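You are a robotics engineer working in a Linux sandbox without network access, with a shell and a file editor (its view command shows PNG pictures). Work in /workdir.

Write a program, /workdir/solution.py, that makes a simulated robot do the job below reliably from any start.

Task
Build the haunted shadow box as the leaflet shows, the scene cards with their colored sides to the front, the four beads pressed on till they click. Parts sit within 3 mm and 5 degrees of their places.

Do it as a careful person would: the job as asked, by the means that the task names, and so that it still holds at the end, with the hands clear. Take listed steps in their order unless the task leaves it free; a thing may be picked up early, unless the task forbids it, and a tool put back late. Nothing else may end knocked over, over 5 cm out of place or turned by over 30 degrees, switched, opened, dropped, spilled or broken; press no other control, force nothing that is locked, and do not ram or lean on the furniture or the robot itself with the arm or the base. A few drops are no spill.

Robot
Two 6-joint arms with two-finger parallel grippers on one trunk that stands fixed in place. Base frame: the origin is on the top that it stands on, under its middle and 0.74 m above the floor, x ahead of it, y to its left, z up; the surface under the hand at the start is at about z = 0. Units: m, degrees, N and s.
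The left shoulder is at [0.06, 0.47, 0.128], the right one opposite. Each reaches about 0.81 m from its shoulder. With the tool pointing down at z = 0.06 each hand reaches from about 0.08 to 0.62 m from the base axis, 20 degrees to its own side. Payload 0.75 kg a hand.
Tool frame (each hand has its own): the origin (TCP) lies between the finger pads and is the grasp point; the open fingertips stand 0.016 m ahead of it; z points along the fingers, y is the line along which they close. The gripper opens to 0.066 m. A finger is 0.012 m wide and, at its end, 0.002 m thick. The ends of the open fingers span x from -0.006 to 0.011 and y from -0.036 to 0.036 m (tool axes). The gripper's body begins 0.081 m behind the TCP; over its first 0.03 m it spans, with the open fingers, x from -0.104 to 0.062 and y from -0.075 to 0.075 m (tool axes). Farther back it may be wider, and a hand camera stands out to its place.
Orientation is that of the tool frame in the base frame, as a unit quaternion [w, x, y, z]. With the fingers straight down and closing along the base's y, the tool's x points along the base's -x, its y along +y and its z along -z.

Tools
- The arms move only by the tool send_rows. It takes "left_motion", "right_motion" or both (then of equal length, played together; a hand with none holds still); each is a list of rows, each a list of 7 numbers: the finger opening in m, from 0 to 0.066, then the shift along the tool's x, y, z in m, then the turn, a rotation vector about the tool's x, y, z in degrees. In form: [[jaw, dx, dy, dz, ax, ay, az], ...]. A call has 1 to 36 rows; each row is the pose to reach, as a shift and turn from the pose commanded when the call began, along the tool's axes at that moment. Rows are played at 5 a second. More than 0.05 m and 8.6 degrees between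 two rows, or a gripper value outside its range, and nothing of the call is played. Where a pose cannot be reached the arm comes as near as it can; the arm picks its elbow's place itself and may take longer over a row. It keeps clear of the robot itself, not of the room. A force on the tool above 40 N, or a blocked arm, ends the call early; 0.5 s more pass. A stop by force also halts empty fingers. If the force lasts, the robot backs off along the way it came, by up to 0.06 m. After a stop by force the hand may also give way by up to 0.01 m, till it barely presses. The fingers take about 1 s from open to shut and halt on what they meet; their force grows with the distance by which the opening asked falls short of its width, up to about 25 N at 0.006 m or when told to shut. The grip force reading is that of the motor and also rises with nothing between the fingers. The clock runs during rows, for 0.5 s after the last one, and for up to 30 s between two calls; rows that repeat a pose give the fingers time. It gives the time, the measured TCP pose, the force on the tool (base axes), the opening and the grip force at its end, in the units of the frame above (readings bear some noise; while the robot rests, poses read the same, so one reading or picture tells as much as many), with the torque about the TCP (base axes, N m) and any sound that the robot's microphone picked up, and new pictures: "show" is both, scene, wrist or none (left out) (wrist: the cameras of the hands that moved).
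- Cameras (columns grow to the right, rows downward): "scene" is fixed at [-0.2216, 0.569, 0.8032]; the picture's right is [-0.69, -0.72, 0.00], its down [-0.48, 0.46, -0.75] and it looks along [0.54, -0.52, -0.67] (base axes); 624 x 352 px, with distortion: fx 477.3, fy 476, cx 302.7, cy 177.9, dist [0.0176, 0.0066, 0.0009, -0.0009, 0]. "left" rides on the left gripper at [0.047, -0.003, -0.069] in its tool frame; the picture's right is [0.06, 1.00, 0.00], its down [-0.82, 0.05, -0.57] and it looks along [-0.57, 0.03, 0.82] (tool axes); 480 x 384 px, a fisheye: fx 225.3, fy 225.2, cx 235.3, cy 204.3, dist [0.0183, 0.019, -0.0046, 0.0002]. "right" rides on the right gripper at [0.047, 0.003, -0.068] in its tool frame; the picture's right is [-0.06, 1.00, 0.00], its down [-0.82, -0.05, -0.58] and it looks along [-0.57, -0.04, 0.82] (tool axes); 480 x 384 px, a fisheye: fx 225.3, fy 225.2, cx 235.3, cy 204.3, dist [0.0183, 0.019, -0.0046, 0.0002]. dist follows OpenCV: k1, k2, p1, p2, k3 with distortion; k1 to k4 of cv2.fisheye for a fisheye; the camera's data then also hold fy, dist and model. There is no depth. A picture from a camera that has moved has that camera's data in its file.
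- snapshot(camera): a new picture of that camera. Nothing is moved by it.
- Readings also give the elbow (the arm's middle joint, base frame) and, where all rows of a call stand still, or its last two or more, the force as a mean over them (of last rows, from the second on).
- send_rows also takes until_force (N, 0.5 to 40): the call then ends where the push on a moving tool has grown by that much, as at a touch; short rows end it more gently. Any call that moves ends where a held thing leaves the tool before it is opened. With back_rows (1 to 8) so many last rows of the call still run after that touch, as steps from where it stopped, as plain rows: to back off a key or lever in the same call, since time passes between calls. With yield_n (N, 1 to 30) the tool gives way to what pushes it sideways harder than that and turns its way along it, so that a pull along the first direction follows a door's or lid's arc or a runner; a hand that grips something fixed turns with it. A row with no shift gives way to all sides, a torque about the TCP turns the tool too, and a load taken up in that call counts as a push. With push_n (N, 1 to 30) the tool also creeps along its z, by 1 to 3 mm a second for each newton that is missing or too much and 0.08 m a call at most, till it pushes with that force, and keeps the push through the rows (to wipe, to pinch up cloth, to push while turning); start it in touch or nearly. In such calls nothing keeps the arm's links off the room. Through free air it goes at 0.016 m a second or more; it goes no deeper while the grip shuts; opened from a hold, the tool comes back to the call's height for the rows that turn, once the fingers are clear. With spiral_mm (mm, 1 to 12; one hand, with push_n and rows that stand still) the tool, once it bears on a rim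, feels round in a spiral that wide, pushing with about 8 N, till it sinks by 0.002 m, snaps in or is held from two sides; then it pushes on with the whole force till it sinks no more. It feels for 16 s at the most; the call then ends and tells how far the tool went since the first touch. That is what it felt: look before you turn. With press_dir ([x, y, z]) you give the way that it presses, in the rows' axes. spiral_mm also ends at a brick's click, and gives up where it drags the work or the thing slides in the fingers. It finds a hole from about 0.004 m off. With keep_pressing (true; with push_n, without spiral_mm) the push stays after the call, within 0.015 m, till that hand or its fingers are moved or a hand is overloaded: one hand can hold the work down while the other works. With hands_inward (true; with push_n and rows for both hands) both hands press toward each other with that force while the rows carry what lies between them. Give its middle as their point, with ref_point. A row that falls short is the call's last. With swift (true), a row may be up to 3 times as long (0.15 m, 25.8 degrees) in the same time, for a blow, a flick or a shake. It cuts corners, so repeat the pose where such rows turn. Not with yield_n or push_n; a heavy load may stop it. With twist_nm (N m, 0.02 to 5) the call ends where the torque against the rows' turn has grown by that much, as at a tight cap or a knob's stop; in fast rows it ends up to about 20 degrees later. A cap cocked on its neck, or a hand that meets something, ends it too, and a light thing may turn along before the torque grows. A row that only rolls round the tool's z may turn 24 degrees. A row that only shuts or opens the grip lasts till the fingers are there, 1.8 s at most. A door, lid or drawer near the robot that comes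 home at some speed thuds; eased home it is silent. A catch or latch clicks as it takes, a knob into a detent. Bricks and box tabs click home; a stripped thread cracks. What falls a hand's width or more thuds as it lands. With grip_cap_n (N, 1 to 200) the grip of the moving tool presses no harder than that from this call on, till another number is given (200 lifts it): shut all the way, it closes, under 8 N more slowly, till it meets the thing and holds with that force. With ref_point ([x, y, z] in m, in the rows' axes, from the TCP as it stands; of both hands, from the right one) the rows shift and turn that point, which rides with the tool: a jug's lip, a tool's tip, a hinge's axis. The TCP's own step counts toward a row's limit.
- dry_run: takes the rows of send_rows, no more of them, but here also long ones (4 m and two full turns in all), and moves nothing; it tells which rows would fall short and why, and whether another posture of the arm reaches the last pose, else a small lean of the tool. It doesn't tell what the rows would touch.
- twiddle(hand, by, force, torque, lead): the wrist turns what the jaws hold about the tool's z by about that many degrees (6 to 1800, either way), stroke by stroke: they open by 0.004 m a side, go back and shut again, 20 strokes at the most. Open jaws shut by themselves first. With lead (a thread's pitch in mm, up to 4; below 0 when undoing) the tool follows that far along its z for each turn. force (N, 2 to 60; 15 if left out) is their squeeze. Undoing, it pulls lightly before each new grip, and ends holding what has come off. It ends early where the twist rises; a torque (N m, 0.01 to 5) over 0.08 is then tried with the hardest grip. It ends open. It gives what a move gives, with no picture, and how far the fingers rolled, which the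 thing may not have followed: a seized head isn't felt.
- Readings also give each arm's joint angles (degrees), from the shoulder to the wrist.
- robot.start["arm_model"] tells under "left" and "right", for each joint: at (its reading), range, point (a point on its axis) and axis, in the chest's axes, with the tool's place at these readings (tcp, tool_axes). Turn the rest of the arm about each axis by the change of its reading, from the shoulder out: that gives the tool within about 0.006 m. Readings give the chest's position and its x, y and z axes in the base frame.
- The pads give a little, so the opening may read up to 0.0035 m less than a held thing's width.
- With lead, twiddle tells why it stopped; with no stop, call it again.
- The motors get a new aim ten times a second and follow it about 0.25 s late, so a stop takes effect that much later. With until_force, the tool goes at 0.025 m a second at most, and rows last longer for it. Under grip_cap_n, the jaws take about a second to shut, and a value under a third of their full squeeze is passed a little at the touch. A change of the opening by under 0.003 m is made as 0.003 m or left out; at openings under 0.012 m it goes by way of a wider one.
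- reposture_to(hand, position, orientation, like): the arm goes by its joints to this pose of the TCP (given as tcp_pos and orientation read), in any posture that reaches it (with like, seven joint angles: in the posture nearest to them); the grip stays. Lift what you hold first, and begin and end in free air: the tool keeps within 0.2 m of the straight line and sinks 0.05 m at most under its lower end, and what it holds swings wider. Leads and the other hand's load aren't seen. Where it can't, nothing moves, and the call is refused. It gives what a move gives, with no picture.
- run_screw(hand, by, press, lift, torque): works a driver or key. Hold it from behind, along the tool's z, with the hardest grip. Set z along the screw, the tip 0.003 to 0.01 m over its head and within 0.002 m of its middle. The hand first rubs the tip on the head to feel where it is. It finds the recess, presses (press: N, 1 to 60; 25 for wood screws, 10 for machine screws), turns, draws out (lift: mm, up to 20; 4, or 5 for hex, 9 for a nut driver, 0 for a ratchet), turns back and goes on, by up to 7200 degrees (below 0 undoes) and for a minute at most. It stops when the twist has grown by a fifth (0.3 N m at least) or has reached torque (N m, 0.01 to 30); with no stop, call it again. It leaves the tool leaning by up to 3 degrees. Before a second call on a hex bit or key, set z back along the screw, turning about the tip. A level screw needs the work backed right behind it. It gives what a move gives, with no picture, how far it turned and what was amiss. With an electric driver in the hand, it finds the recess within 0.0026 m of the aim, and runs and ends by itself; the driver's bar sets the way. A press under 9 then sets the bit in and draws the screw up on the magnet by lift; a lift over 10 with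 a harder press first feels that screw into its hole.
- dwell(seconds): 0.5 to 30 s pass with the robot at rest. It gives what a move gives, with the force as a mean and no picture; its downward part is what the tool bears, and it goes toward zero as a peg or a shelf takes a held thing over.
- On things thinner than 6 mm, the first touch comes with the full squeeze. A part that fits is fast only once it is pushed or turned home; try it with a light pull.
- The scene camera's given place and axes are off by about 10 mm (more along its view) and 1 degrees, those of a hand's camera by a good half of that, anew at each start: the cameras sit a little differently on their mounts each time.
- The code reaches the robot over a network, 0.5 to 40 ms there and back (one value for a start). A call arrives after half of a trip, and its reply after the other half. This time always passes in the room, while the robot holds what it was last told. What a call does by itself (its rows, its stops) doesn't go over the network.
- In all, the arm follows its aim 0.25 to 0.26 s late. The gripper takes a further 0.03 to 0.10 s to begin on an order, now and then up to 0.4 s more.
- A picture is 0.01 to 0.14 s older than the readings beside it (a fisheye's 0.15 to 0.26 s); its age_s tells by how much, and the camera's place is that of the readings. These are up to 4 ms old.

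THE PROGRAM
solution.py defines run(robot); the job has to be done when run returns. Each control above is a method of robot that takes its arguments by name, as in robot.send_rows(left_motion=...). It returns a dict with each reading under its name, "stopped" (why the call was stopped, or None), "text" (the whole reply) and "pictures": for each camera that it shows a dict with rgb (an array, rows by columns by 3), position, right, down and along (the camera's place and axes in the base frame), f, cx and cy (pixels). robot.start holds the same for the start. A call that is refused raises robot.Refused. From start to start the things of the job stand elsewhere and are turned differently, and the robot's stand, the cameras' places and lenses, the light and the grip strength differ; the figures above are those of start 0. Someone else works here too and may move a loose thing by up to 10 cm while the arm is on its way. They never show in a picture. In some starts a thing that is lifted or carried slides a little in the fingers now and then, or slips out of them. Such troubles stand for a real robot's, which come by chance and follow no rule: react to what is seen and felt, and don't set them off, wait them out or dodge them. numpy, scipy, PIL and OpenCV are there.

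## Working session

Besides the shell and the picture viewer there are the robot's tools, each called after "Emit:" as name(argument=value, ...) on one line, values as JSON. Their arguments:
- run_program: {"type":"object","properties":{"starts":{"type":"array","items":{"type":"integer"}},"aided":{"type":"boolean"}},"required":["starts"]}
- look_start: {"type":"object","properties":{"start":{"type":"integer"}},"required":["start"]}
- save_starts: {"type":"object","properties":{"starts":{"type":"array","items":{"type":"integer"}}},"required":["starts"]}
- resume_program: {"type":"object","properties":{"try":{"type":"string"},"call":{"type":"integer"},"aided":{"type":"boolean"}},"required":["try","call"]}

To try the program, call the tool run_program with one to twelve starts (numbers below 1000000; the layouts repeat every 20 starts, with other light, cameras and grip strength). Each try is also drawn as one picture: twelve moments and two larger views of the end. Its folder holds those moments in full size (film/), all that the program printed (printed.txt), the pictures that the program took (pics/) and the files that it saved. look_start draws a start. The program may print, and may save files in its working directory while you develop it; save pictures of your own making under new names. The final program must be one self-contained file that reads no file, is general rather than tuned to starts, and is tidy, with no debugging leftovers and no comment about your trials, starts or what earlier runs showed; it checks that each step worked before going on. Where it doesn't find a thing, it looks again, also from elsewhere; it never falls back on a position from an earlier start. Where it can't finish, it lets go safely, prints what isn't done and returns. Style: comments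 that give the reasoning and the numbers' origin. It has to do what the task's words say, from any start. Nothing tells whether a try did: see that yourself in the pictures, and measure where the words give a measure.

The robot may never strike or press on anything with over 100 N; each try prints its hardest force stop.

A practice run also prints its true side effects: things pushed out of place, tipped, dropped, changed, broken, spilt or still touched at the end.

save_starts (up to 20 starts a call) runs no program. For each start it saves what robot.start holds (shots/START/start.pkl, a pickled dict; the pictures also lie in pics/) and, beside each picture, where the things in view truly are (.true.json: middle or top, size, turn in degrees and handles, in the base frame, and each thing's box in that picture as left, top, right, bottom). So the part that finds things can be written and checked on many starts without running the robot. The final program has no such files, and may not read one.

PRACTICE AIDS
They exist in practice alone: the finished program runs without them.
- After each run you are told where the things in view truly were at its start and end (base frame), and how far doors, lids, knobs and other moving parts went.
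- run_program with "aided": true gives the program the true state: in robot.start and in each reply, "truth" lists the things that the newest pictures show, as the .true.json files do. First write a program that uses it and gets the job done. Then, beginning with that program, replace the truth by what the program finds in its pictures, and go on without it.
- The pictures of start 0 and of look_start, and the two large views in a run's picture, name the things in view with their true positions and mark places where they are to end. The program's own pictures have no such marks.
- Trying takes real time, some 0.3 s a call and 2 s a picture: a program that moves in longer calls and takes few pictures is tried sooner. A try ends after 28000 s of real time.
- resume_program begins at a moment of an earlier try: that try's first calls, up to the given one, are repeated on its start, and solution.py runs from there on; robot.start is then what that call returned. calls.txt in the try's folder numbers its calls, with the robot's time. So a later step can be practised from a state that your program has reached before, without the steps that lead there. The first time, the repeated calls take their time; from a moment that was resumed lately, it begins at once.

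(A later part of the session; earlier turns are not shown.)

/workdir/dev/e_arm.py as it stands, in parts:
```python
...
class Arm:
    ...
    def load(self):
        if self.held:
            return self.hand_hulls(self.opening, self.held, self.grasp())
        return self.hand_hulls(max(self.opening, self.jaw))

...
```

```bash
cd /workdir/dev; cat t_card.py; cat t_crop.py; cat t_hold.py | head -40; grep -n "PAINT" -A14 b_shape.py | head -50
```

```text
import sys,pickle,glob
del sys.argv[1:]
from t_hold import *
np.set_printoptions(precision=2)
ims={};back={};front={}
for run in ('026_start59','026_start65','026_start62','026_start64','026_start58','026_start60'):
    L=pickle.load(open(f'../runs/{run}/log.pkl','rb'))
    for p in L:
        if 'poses' not in p: continue
        v=load([p])[0];eye=v.camera.world()[:3,3]
        for c in w.cards:
            e=apply(inverse(c.world()),eye)-[0,0,54];d=norm(e)
            if d>330 or abs(e[0])/d<.25: continue
            side=np.sign(e[0]);pts=apply(c.world(),[(1.5*side,y,z) for y,z in [(y,100) for y in range(-70,71,14)]+[(y,z) for y in (-72,72) for z in (30,50,70)]])
            ok=~hidden(pts,eye,[n for n in w.scene if n not in v.own],c);px=v.pixels(pts)[None];ok&=lookup(v.open,px)[0]>.99
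            if ok.sum()>8: (back if side>0 else front).setdefault(c.name,[]).append(np.median(lookup(v.rgb,px)[0][ok],0))
            if side<0 and c.world()[2,3]>100 and ok.sum()>10:
                s=abs(e[0])/d/d
                if s>ims.get(c.name,(0,))[0]:
                    Yg,Zg=np.meshgrid(np.arange(85,-85,-1/3.5),np.arange(115,-7,-1/3.5));P=apply(c.world(),np.stack([0*Yg-1.5,Yg,Zg],-1))
                    ims[c.name]=(s,np.clip(lookup(v.raw.astype(np.float32),v.pixels(P))/255,0,1)**.6*255)
for name,D in (('back',back),('front',front)):
    for k,a in D.items():
        a=np.array(a);l=np.log(a+.05);f=np.c_[l[:,0]-l[:,1],l[:,2]-l[:,1],a.mean(1)]
        print(name,k,len(a),*[np.percentile(f[:,i],[5,25,50,75,95]).round(2) for i in range(3)])
out=[]
for k,(s,im) in ims.items():
    im=np.ascontiguousarray(im.astype(np.uint8))
    for y in range(-80,81,10):
        for z in range(0,111,10): cv2.circle(im,(int((85-y)*3.5),int((115-z)*3.5)),2 if y==0 or z%50==0 else 1,(255,0,0),-1)
    out.append(im)
while len(out)%2: out.append(out[0]*0)
cv2.imwrite('/workdir/v/a.png',np.vstack([np.hstack(out[i:i+2]) for i in range(0,len(out),2)])[:,:,::-1]);print(list(ims))
"""crop fit pictures round a part: t_crop.py "[(run,[pics],k)]" half_mm cols px [raw]"""
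import sys,pickle,glob
A=sys.argv[:];del sys.argv[1:]
from t_hold import *
ims=[];half,cols,px=float(A[2]),int(A[3]),int(A[4])
for run,pics,k in eval(A[1]):
    L=pickle.load(open(f'../runs/{run}/log.pkl','rb'))
    for i in pics:
        v=load([L[i]])[0];part=w.parts[k];P=apply(part.world(),part.middle);c=v.pixels(P[None])[0];d=norm(v.camera.world()[:3,3]-P);r=half*v.focal[0]/d;s=px/2/r
        im=cv2.warpAffine(L[i]['rgb'],np.array([[-s,0,px/2+s*c[0]],[0,-s,px/2+s*c[1]]]),(px,px),flags=cv2.INTER_CUBIC);im=np.clip((im/255.)**.6*290,0,255).astype(np.uint8)
        for n,col in ((part,(0,255,0)),(w.base,(0,255,255))):
            for p in Outline(v,n,w.scene).place()[1]: cv2.circle(im,tuple(np.int32((c-p)*s+px/2)),1,col,-1)
        cv2.putText(im,f"{run[-7:]} {i} {L[i]['hand']} d{d:.0f}",(5,15),0,.5,(255,255,0),1);ims.append(im)
while len(ims)%cols: ims.append(ims[0]*0)
cv2.imwrite('/workdir/v/a.png',np.vstack([np.hstack(ims[i:i+cols]) for i in range(0,len(ims),cols)])[:,:,::-1])
"""replay check_hold: false alarms and synthetic slides. t_hold.py 'glob' 'names' [slide]"""
import pickle,glob,sys,re
from h_job import *
from t_plan import world
np.set_printoptions(precision=1,suppress=True,linewidth=200)
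w=world(0);rng=np.random.default_rng(0);SL=len(sys.argv)>3
def load(ps):
    nodes=w.boards+w.parts
    for n,(_,P) in zip(nodes,ps[0]['poses']): n.parent=None;n.local=P.copy();n.lost=False
    rest=[P for _,P in ps[0]['poses'][len(nodes):]]
    for a,k in zip(w.arms,(0,3)):
        a.tool.local=rest[k];a.held=None
        for f,P in zip(a.fingers,rest[k+1:k+3]): f.local=inverse(rest[k])@P
    vs=[]
    for p in ps:
        a=w.arms[p['hand']=='right'];a.camera.local=p['mount'];v=a.mask_fingers(a.view(p));v.arm=a;vs.append(v)
    return vs
if __name__=='__main__':
  res={}
  for d in sorted(glob.glob('../runs/'+sys.argv[1])):
    L=pickle.load(open(d+'/log.pkl','rb'));T=open(d+'/dbg.txt').read()
    for k,sec in re.findall(r'checkpoint (\d+) call \d+\n(.*?)(?=checkpoint|\Z)',T,re.S):
        part=w.parts[int(k)]
        if not any(n in part.name for n in sys.argv[2].split(',')): continue
        last=None
        for pics,slid in re.findall(r'fit pics (\[[\d, ]*\])[^\n]*\n(?:      [^\n]*\n)*slid \[([^\]]*)\]',sec):
            ps=[L[i] for i in eval(pics)];vs=load(ps);arm=vs[-1].arm;slid=np.array(slid.split(),float)
            arm.pinch.local=pose(PAD);part.hang(arm.pinch);arm.held=part
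            arm.pinch.local=true=pose(PAD)@inverse(twist(slid)) if norm(slid)>4 else pose(PAD)
            if norm(slid)>4 and SL: continue
            sw=np.array([0,.3,0,3,1,1])*(isinstance(part,Figure) and part.name!='bat')
            s=np.zeros(6)
            if SL:
                a=rng.uniform(0,6.3);s[[0,2]]=rng.uniform(3,8)*np.array([np.cos(a),np.sin(a)]);s[4]=rng.normal()*8
                arm.pinch.local=true@inverse(twist(s))
            doubt=variances(IN_HAND/2+sw/2);wider=[variances(x+2*sw) for x in SLIDES]
            moved=w.refind(vs,part,arm.pinch,doubt,wider)
            f=Fit(vs,[part],[arm.pinch],doubt+(wider[0]/16 if moved else 0),w.scene).run()
            e=twist_of(inverse(true)@arm.pinch.local)
            tip=norm((apply(arm.pinch.local@part.local,part.tip)-apply(true@part.local,part.tip)))
59:        self.rear = [PAINT_NAMES.index(rear)] if rear else []
60-
61-    def sample(self, at, along, face, other, paint, radius=0, dark=0, width=99):
62-        """A point on the edge between two faces (given by their normals). With a radius, the point lies
63-        on the axis of a round body and stands for its outline. dark: a hole lies beyond the edge.
64-        width: that of the narrower face."""
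65:        self.rows.append(np.r_[at, unit(along), unit(face), unit(other), PAINT_NAMES.index(paint), radius, dark, width])
66-
67-    def edge(self, a, b, face, other, paint, step=5, **more):
68-        a, b = np.array(a, float), np.array(b, float)
69-        n = max(1, int(norm(b - a) / step + 0.37))
70-        for k in range(n):
71-            self.sample(a + (b - a) * (k + 0.75) / (n + 0.5), b - a, face, other, paint, **more)
72-
73-    def block(self, low, high, paint, step=5, foot=True, solid=True):
74-        low, high = np.array(low, float), np.array(high, float)
75-        for i in range(3):
76-            j, k = (i + 1) % 3, (i + 2) % 3
77-            for sj in (-1, 1):
78-                for sk in (-1, 1):
79-                    a = low.copy()
--
119:            self.mark_rows.append(np.r_[at, unit(face), PAINT_NAMES.index(paint)])
120-
121-    def solid(self, low, high):
122-        self.box_rows.append((low, high))
123-
124-    def column(self, foot, radius, height):
125-        """Boxes that fill an upright cylinder."""
126-        for x, y in radius * np.array([(0.94, 0.33), (0.7, 0.7), (0.33, 0.94)]):
127-            self.solid(np.add(foot, (-x, -y, 0)), np.add(foot, (x, y, height)))
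128-
129-    def done(self):
130-        rows = np.array(self.rows, float).reshape(-1, 16)
131-        self.at, self.along, self.face, self.other = (rows[:, i:i + 3] for i in (0, 3, 6, 9))
132-        self.paint, self.radius, self.dark, self.width = rows[:, 12].astype(int), rows[:, 13], rows[:, 14], rows[:, 15]
133-        self.marks = np.array(self.mark_rows, float).reshape(-1, 7)
--
141:PAINTS = {
142-    "brown": (0.25, -0.33, 0.11, 0.10, 1.10),
143-    "wood": (0.14, -0.26, 0.11, 0.20, 1.30),
144-    "orange": (0.57, -0.56, 0.22, 0.06, 1.10),
145-    "slate": (0.00, 0.05, 0.10, 0.08, 0.50),
146-    "black": (0.03, -0.02, 0.12, 0.00, 0.40),
147-    "grey": (0.04, -0.06, 0.09, 0.15, 0.65),
148-    "white": (0.03, -0.07, 0.09, 0.27, 2.00),
149-    "green": (-0.25, -0.48, 0.19, 0.08, 0.90),
150-    "blue": (-0.16, 0.41, 0.18, 0.05, 0.80),
151-    "purple": (0.27, 0.38, 0.18, 0.05, 0.70),
152-    "flame": (0.16, -0.38, 0.22, 0.25, 1.30),
```

```bash
cd /workdir; cat > dev/t_sh.py <<'E'
import sys,glob,cv2,numpy as np
# run, list of pic numbers -> sheet of fit pictures
items=eval(sys.argv[1]);cols=int(sys.argv[2]) if len(sys.argv)>2 else 3
ims=[]
for run,pics in items:
    import pickle
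    log=pickle.load(open(f'/workdir/runs/{run}/log.pkl','rb'))
    for p in pics:
        im=np.ascontiguousarray(log[p]['rgb'][::-1,::-1,::-1]);cv2.putText(im,f'{run[-2:]} {p} {log[p]["hand"]}',(5,20),0,.6,(0,0,255),2);ims.append(im)
while len(ims)%cols: ims.append(0*ims[0])
cv2.imwrite('/workdir/v/a.png',np.vstack([np.hstack(ims[i:i+cols]) for i in range(0,len(ims),cols)]))
E
python3 dev/t_sh.py "[('030_start43',[217,218,219,220,221,222,223,224,225,226,227,228])]" 4
```

```text
(no output)
```

View /workdir/v/a.png

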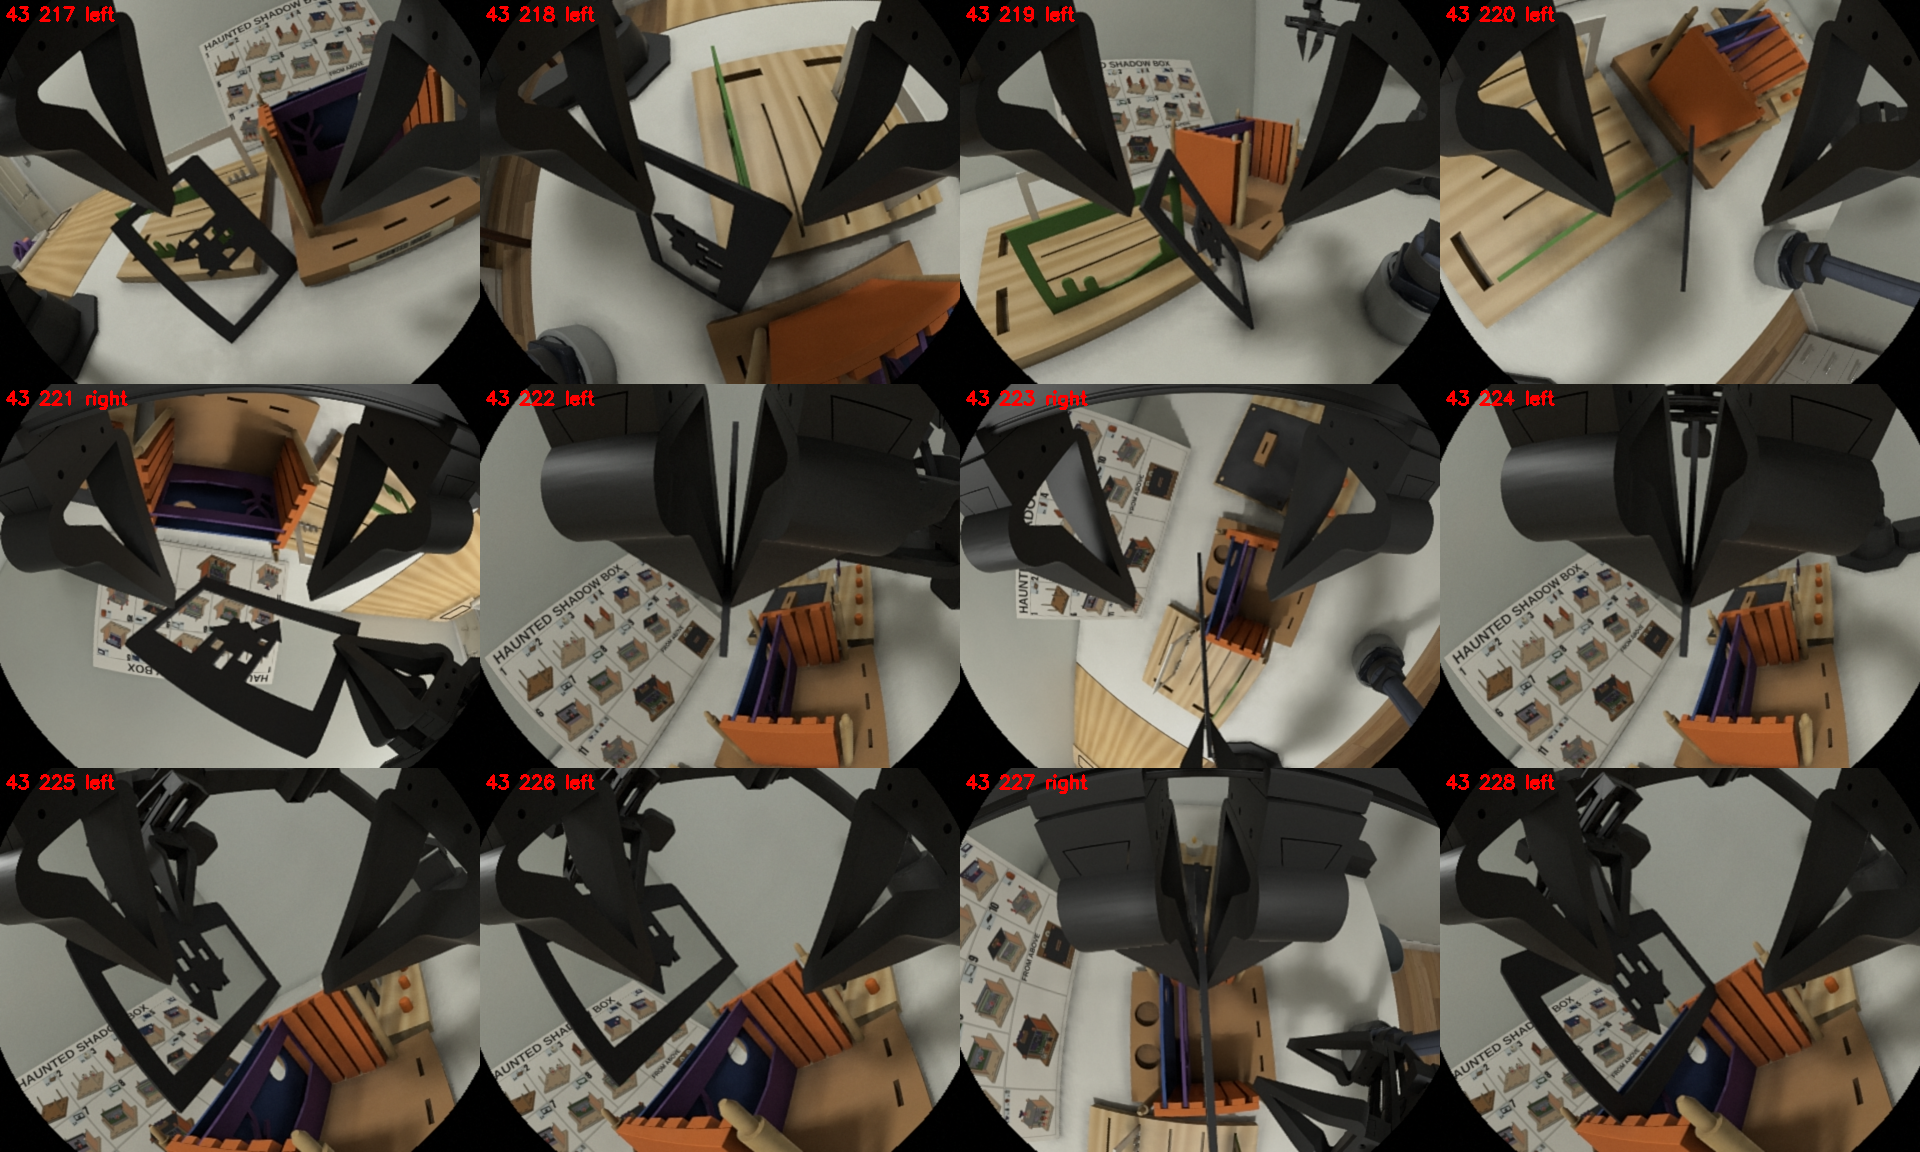

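```bash
cd /workdir/dev; OMP_NUM_THREADS=1 timeout 500 python3 t_card.py
```

```text
back green card 27 [0.01 0.03 0.06 0.09 0.11] [-0.14 -0.13 -0.09 -0.06  0.01] [0.15 0.21 0.26 0.33 0.39]
back blue card 16 [0.02 0.03 0.04 0.04 0.04] [-0.08 -0.07 -0.05 -0.01  0.  ] [0.4  0.41 0.42 0.44 0.45]
back purple card 16 [-0.05 -0.02  0.    0.02  0.04] [-0.09 -0.03  0.03  0.07  0.2 ] [0.12 0.15 0.17 0.19 0.37]
back black card 14 [0.02 0.03 0.04 0.04 0.05] [-0.09 -0.06  0.01  0.04  0.08] [0.16 0.17 0.2  0.38 0.47]
back white card 7 [0.01 0.02 0.03 0.04 0.04] [-0.08 -0.07 -0.06 -0.02 -0.01] [0.26 0.36 0.39 0.4  0.4 ]
front black card 60 [-0.03  0.01  0.03  0.05  0.09] [-0.07 -0.01  0.    0.02  0.04] [0.07 0.1  0.11 0.13 0.16]
front white card 71 [0.   0.01 0.02 0.04 0.1 ] [-0.08 -0.06 -0.04 -0.03 -0.01] [0.22 0.33 0.56 0.62 0.8 ]
front purple card 61 [0.26 0.28 0.3  0.33 0.39] [0.38 0.44 0.46 0.5  0.53] [0.11 0.15 0.19 0.21 0.24]
front blue card 75 [-0.28 -0.25 -0.21 -0.16  0.02] [0.39 0.42 0.44 0.46 0.5 ] [0.11 0.14 0.17 0.24 0.27]
front green card 34 [-0.34 -0.31 -0.3  -0.29 -0.25] [-0.61 -0.59 -0.58 -0.55 -0.52] [0.16 0.22 0.24 0.26 0.32]
['blue card', 'purple card', 'black card', 'green card', 'white card']
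```

View /workdir/v/a.png

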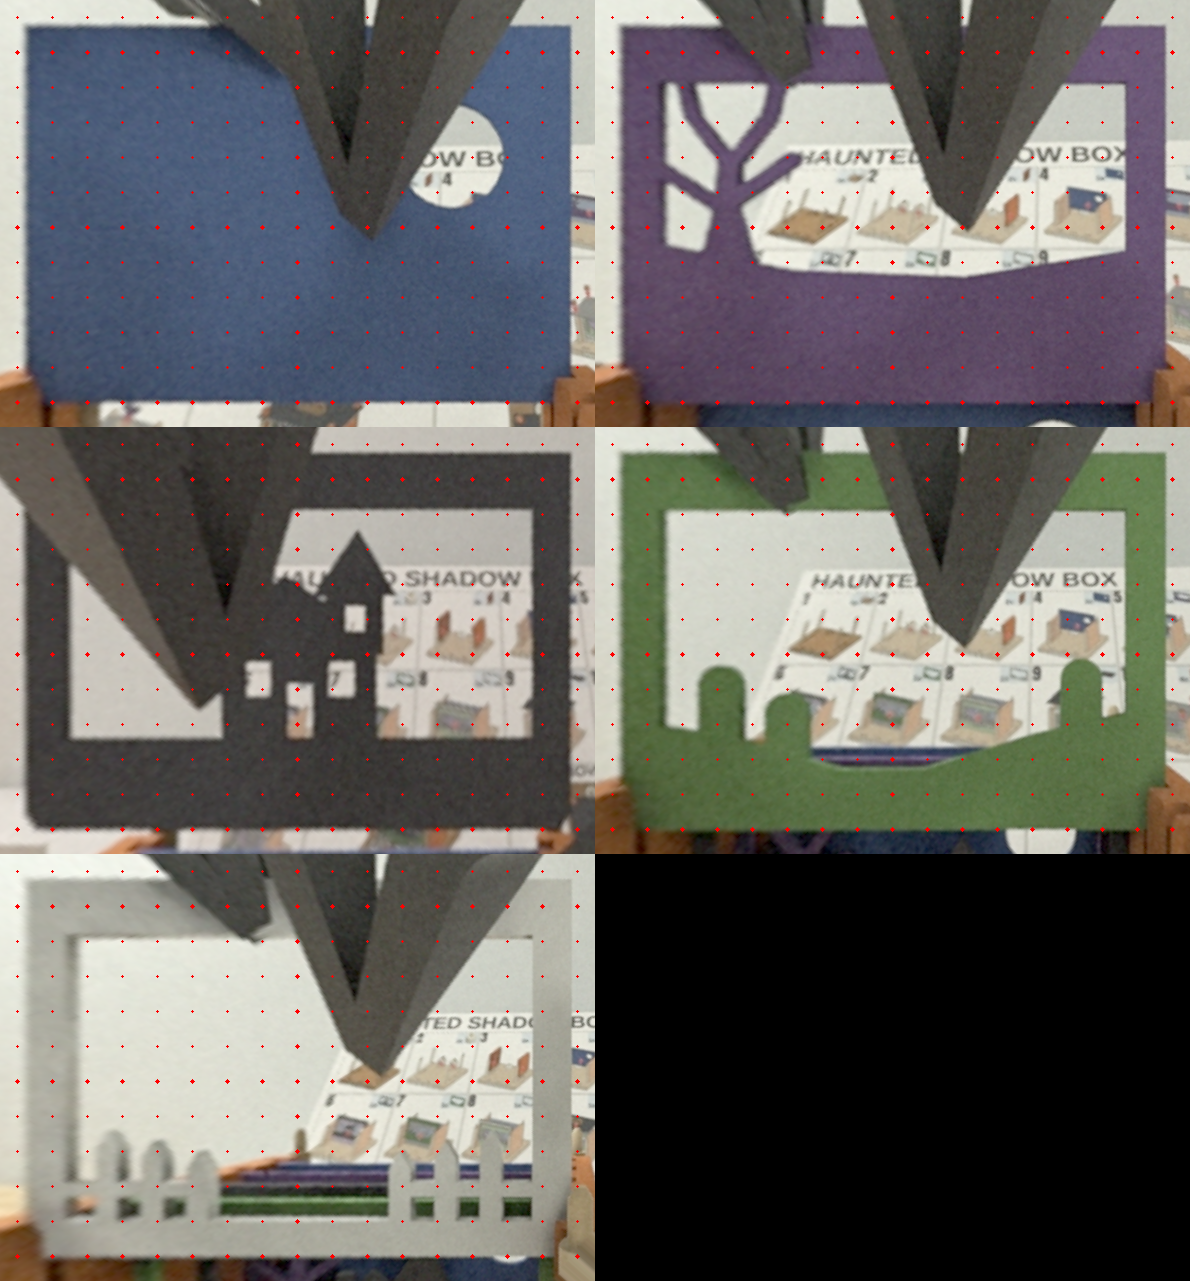

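```bash
cd /workdir/dev; cp -r /workdir/dev /tmp/dev_backup_030; cat t_route2.py; sed -n 85,119p b_shape.py; grep -n "^PAD\|^TOE_IN\|^HAND\|^EMPTY\|^OPEN" *.py; cat ed.py; cat t_find.py
```

```text
"""replay logged travels with route variants"""
import sys,pickle,re,time,importlib.util,multiprocessing as mp
A=sys.argv[:];del sys.argv[1:]
from t_hold import *
import harness,g_plan
def variant(path):
    s=importlib.util.spec_from_file_location('v',path);m=importlib.util.module_from_spec(s);s.loader.exec_module(m);return m.Planner(w)
V={k:variant(p) for k,p in eval(A[2]).items()}
def cases(run):
    d=f'../runs/{run}/';L=[p for p in pickle.load(open(d+'log.pkl','rb')) if 'poses' in p];M=pickle.load(open(d+'moves.pkl','rb'));T=open(d+'dbg.txt').read()
    cps=[(int(k),int(n)) for k,n in re.findall(r'checkpoint (\d+) call (\d+)',T)];last={}
    for m in M:
        if m['free'] and m['rows']>=7 and m['n']>cps[0][1] and len(last)==2:
            k=[k for k,n in cps if n<m['n']][-1];harness.load(w,d+f'cp_{k}.pkl')
            before=[p for p in L if p['call']<m['n']][-1];after=([p for p in L if p['call']>m['n']] or [before])[0]
            a=w.arms[m['hand']=='right'];part=w.parts[k];holder=next((x for x,mm in ((a,m),(a.other,last[a.other.name])) if mm['held']),None)
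            load([after if holder else before])
            if holder: holder.pinch.local=pose(PAD);part.hang(holder.pinch);holder.held=part
            for x,q in ((a,m['q0']),(a.other,last[a.other.name]['q'])):
                x.q=q;x.nudge=np.eye(4);x.tool.local=x.true_pose(q);x.opening=x.jaw=max(2,2*x.fingers[1].local[1,3]) if x.held else 66
            if holder and norm(apply(part.local,part.middle))>90: last[m['hand']]=m;continue
            yield m,a,part
        last[m['hand']]=m
def job(run):
    out=[]
    for m,a,part in cases(run):
        r={}
        for k,P in V.items():
            t=time.process_time();p=P.route(a,m['goal']);t=time.process_time()-t
            if p is None: r[k]=(np.nan,0,t,'');continue
            p=np.vstack([a.q,p]);fine=np.array([np.interp(np.arange(0,len(p)-.9,.25),np.arange(len(p)),x) for x in p.T]).T
            nodes=[n for n in w.things if all(n is not x.held for x in w.arms)];O=[n.shape.hulls.moved(n.world()) for n in nodes];names=[n.name for n,o in zip(nodes,O) for _ in o.corners];O=Hulls.join(O);h=a.load()
            G=np.array([a.body(q,h).gaps(O) for q in fine]);e=np.minimum(G[0],G[-1]);g=np.where(G.min(0)<e-1.5,G.min(0),99)
            r[k]=(g.min(),len(p),t,names[g.argmin()])
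        out.append((run,m['n'],a.name,part.name,bool(a.held),r))
    return out
if __name__=='__main__':
    with mp.Pool(2) as p: R=sum(p.map(job,eval(A[1])),[])
    pickle.dump(R,open('/tmp/routes.pkl','wb'))
    for k in V:
        g=np.array([r[5][k][:3] for r in R]);print(k,len(g),'none',np.isnan(g[:,0]).sum(),'approach under 2,4,6,8,10,12:',[int((g[:,0]<x).sum()) for x in (2,4,6,8,10,12)],'rows',g[:,1].mean().round(1),'cpu',g[:,2].mean().round(2))
    for r in R:
        if any(not v[0]>6 for v in r[5].values()): print(*r[:5],{k:(round(float(v[0]),1),v[3]) for k,v in r[5].items()})
                                  width=min((high - low)[[j, k]]))
        if solid:
            self.solid(low, high)

    def slot(self, middle, half_x, half_y, paint, step=4):
        """The rim of a rectangular hole in a top face."""
        m = np.array(middle, float)
        for s in (-1, 1):
            for along, across in ((half_x * X, half_y * Y), (half_y * Y, half_x * X)):
                self.edge(m + s * across - along, m + s * across + along, Z, -s * across, paint, step, dark=1)

    def ring(self, middle, radius, paint, n, face=(0, 1), other=(1, 0), **more):
        """A rim round an upright axis. The normals of its two faces are given outward and upward."""
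        for a in np.arange(n) * 2 * np.pi / n:
            axes = np.array([(np.cos(a), np.sin(a), 0), Z])
            self.sample(middle + radius * axes[0], np.cross(Z, axes[0]), face @ axes, other @ axes, paint, **more)

    def rod(self, foot, length, radius, paint, n, top_radius=None):
        """The two side outlines of an upright cylinder or cone."""
        for t in (np.arange(n) + 0.75) / (n + 0.5):
            r = radius if top_radius is None else radius + t * (top_radius - radius)
            for s in (-1, 1):
                self.sample(foot + t * length * Z, Z, Z, Z, paint, radius=s * r)

    def plate(self, outline, half, paint, step=3, hole=False, closed=True, **more):
        """A flat piece across x, 2 * half thick, with an outline that runs anticlockwise in y and z."""
        outline = np.array(outline, float)
        for a, b in list(zip(outline, np.roll(outline, -1, 0)))[:None if closed else -1]:
            out = np.array([0, b[1] - a[1], a[0] - b[0]]) * (-1 if hole else 1)
            for s in (-1, 1):
                self.edge([s * half, *a], [s * half, *b], s * X, out, paint, step, width=2 * half, **more)

    def mark(self, xs, ys, zs, face, paint):
        for at in np.array(np.meshgrid(xs, ys, zs), float).reshape(3, -1).T:
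            self.mark_rows.append(np.r_[at, unit(face), PAINT_NAMES.index(paint)])
e_arm.py:13:OPEN = 66
e_arm.py:15:PAD = np.array([3.3, 0, 11.5])  # the fingers toe in, so they grip just behind their tips
e_arm.py:16:TOE_IN = 0.1
e_arm.py:17:EMPTY = 0.9  # shut on nothing the opening reads 0, on the thinnest part 1.9
t_slide.py:5:PAD=np.array([3.3,0,11.5])
def sub(f,a,b,n=1):
    s=open(f).read();assert a in s,(f,a);open(f,'w').write(s.replace(a,b) if n==0 else s.replace(a,b,n))
def between(f,a,b,new):
    s=open(f).read();i=s.index(a);j=s.index(b,i) if b else len(s);open(f,'w').write(s[:i]+new+s[j:])
"""offline search cases"""
import pickle,sys,time
from t_hold import *
CASES=[('022_start0',15,40,225,(298,-141,24)),('022_start1',15,31,108,(201,-3,2)),('022_start1',16,109,117,(239,-139,23)),
 ('022_start2',16,58,95,(180,-187,11)),('022_start3',15,35,112,(188,-129,15)),('022_start0',0,13,17,(386,-49,44)),
 ('022_start2',0,13,29,(342,-376,45)),('022_start0',14,25,29,(238,-233,30)),('022_start3',14,21,25,(274,-179,43))]
logs={}
def log(run):
    if run not in logs: logs.clear();logs[run]=pickle.load(open(f'../runs/{run}/log.pkl','rb'))
    return logs[run]
def still(run,k,pics):
    L=log(run);vs=[]
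    for i in pics:
        v=load([L[i]])[0];v.camera=Node('camera',v.camera.world());v.i=i;vs.append(v)
    for p in w.parts:
        P=p.local[:3,3];p.hang(min(w.boards,key=lambda b:norm(b.local[:3,3]-P)))
    part=w.parts[k];part.lost=True;part.parent=None
    return vs,part
def seeing(run,k,a,b,P,near=260):
    out=[]
    for i in range(a,b):
        (v,),part=still(run,k,[i]);P=np.array(P,float);c=v.pixels(P[None])[0];eye=v.camera.world()[:3,3];d=norm(eye-P)
        if d<near and 30<c[0]<450 and 30<c[1]<354 and v.open[int(c[1]),int(c[0])]==1 and not hidden(P[None]+5*Z,eye,w.things)[0]: out.append((round(d),i))
    return sorted(out)
def rectify(v,P,half=35,px=420):
    g=(np.indices((px,px))-px/2+.5)*2*half/px
    pts=np.dstack([0*g[0]+2*np.sign(apply(inverse(P),v.camera.world()[:3,3])[0]),g[1],-g[0]+13])
    return lookup(v.raw,v.pixels(apply(P,pts.reshape(-1,3))).reshape(px,px,2))
```

```bash
cd /workdir; python3 dev/t_sh.py "[('030_start42',[96,97,98,99,100,101,104,105]),('030_start41',[44,45,46,47])]" 4
```

```text
(no output)
```

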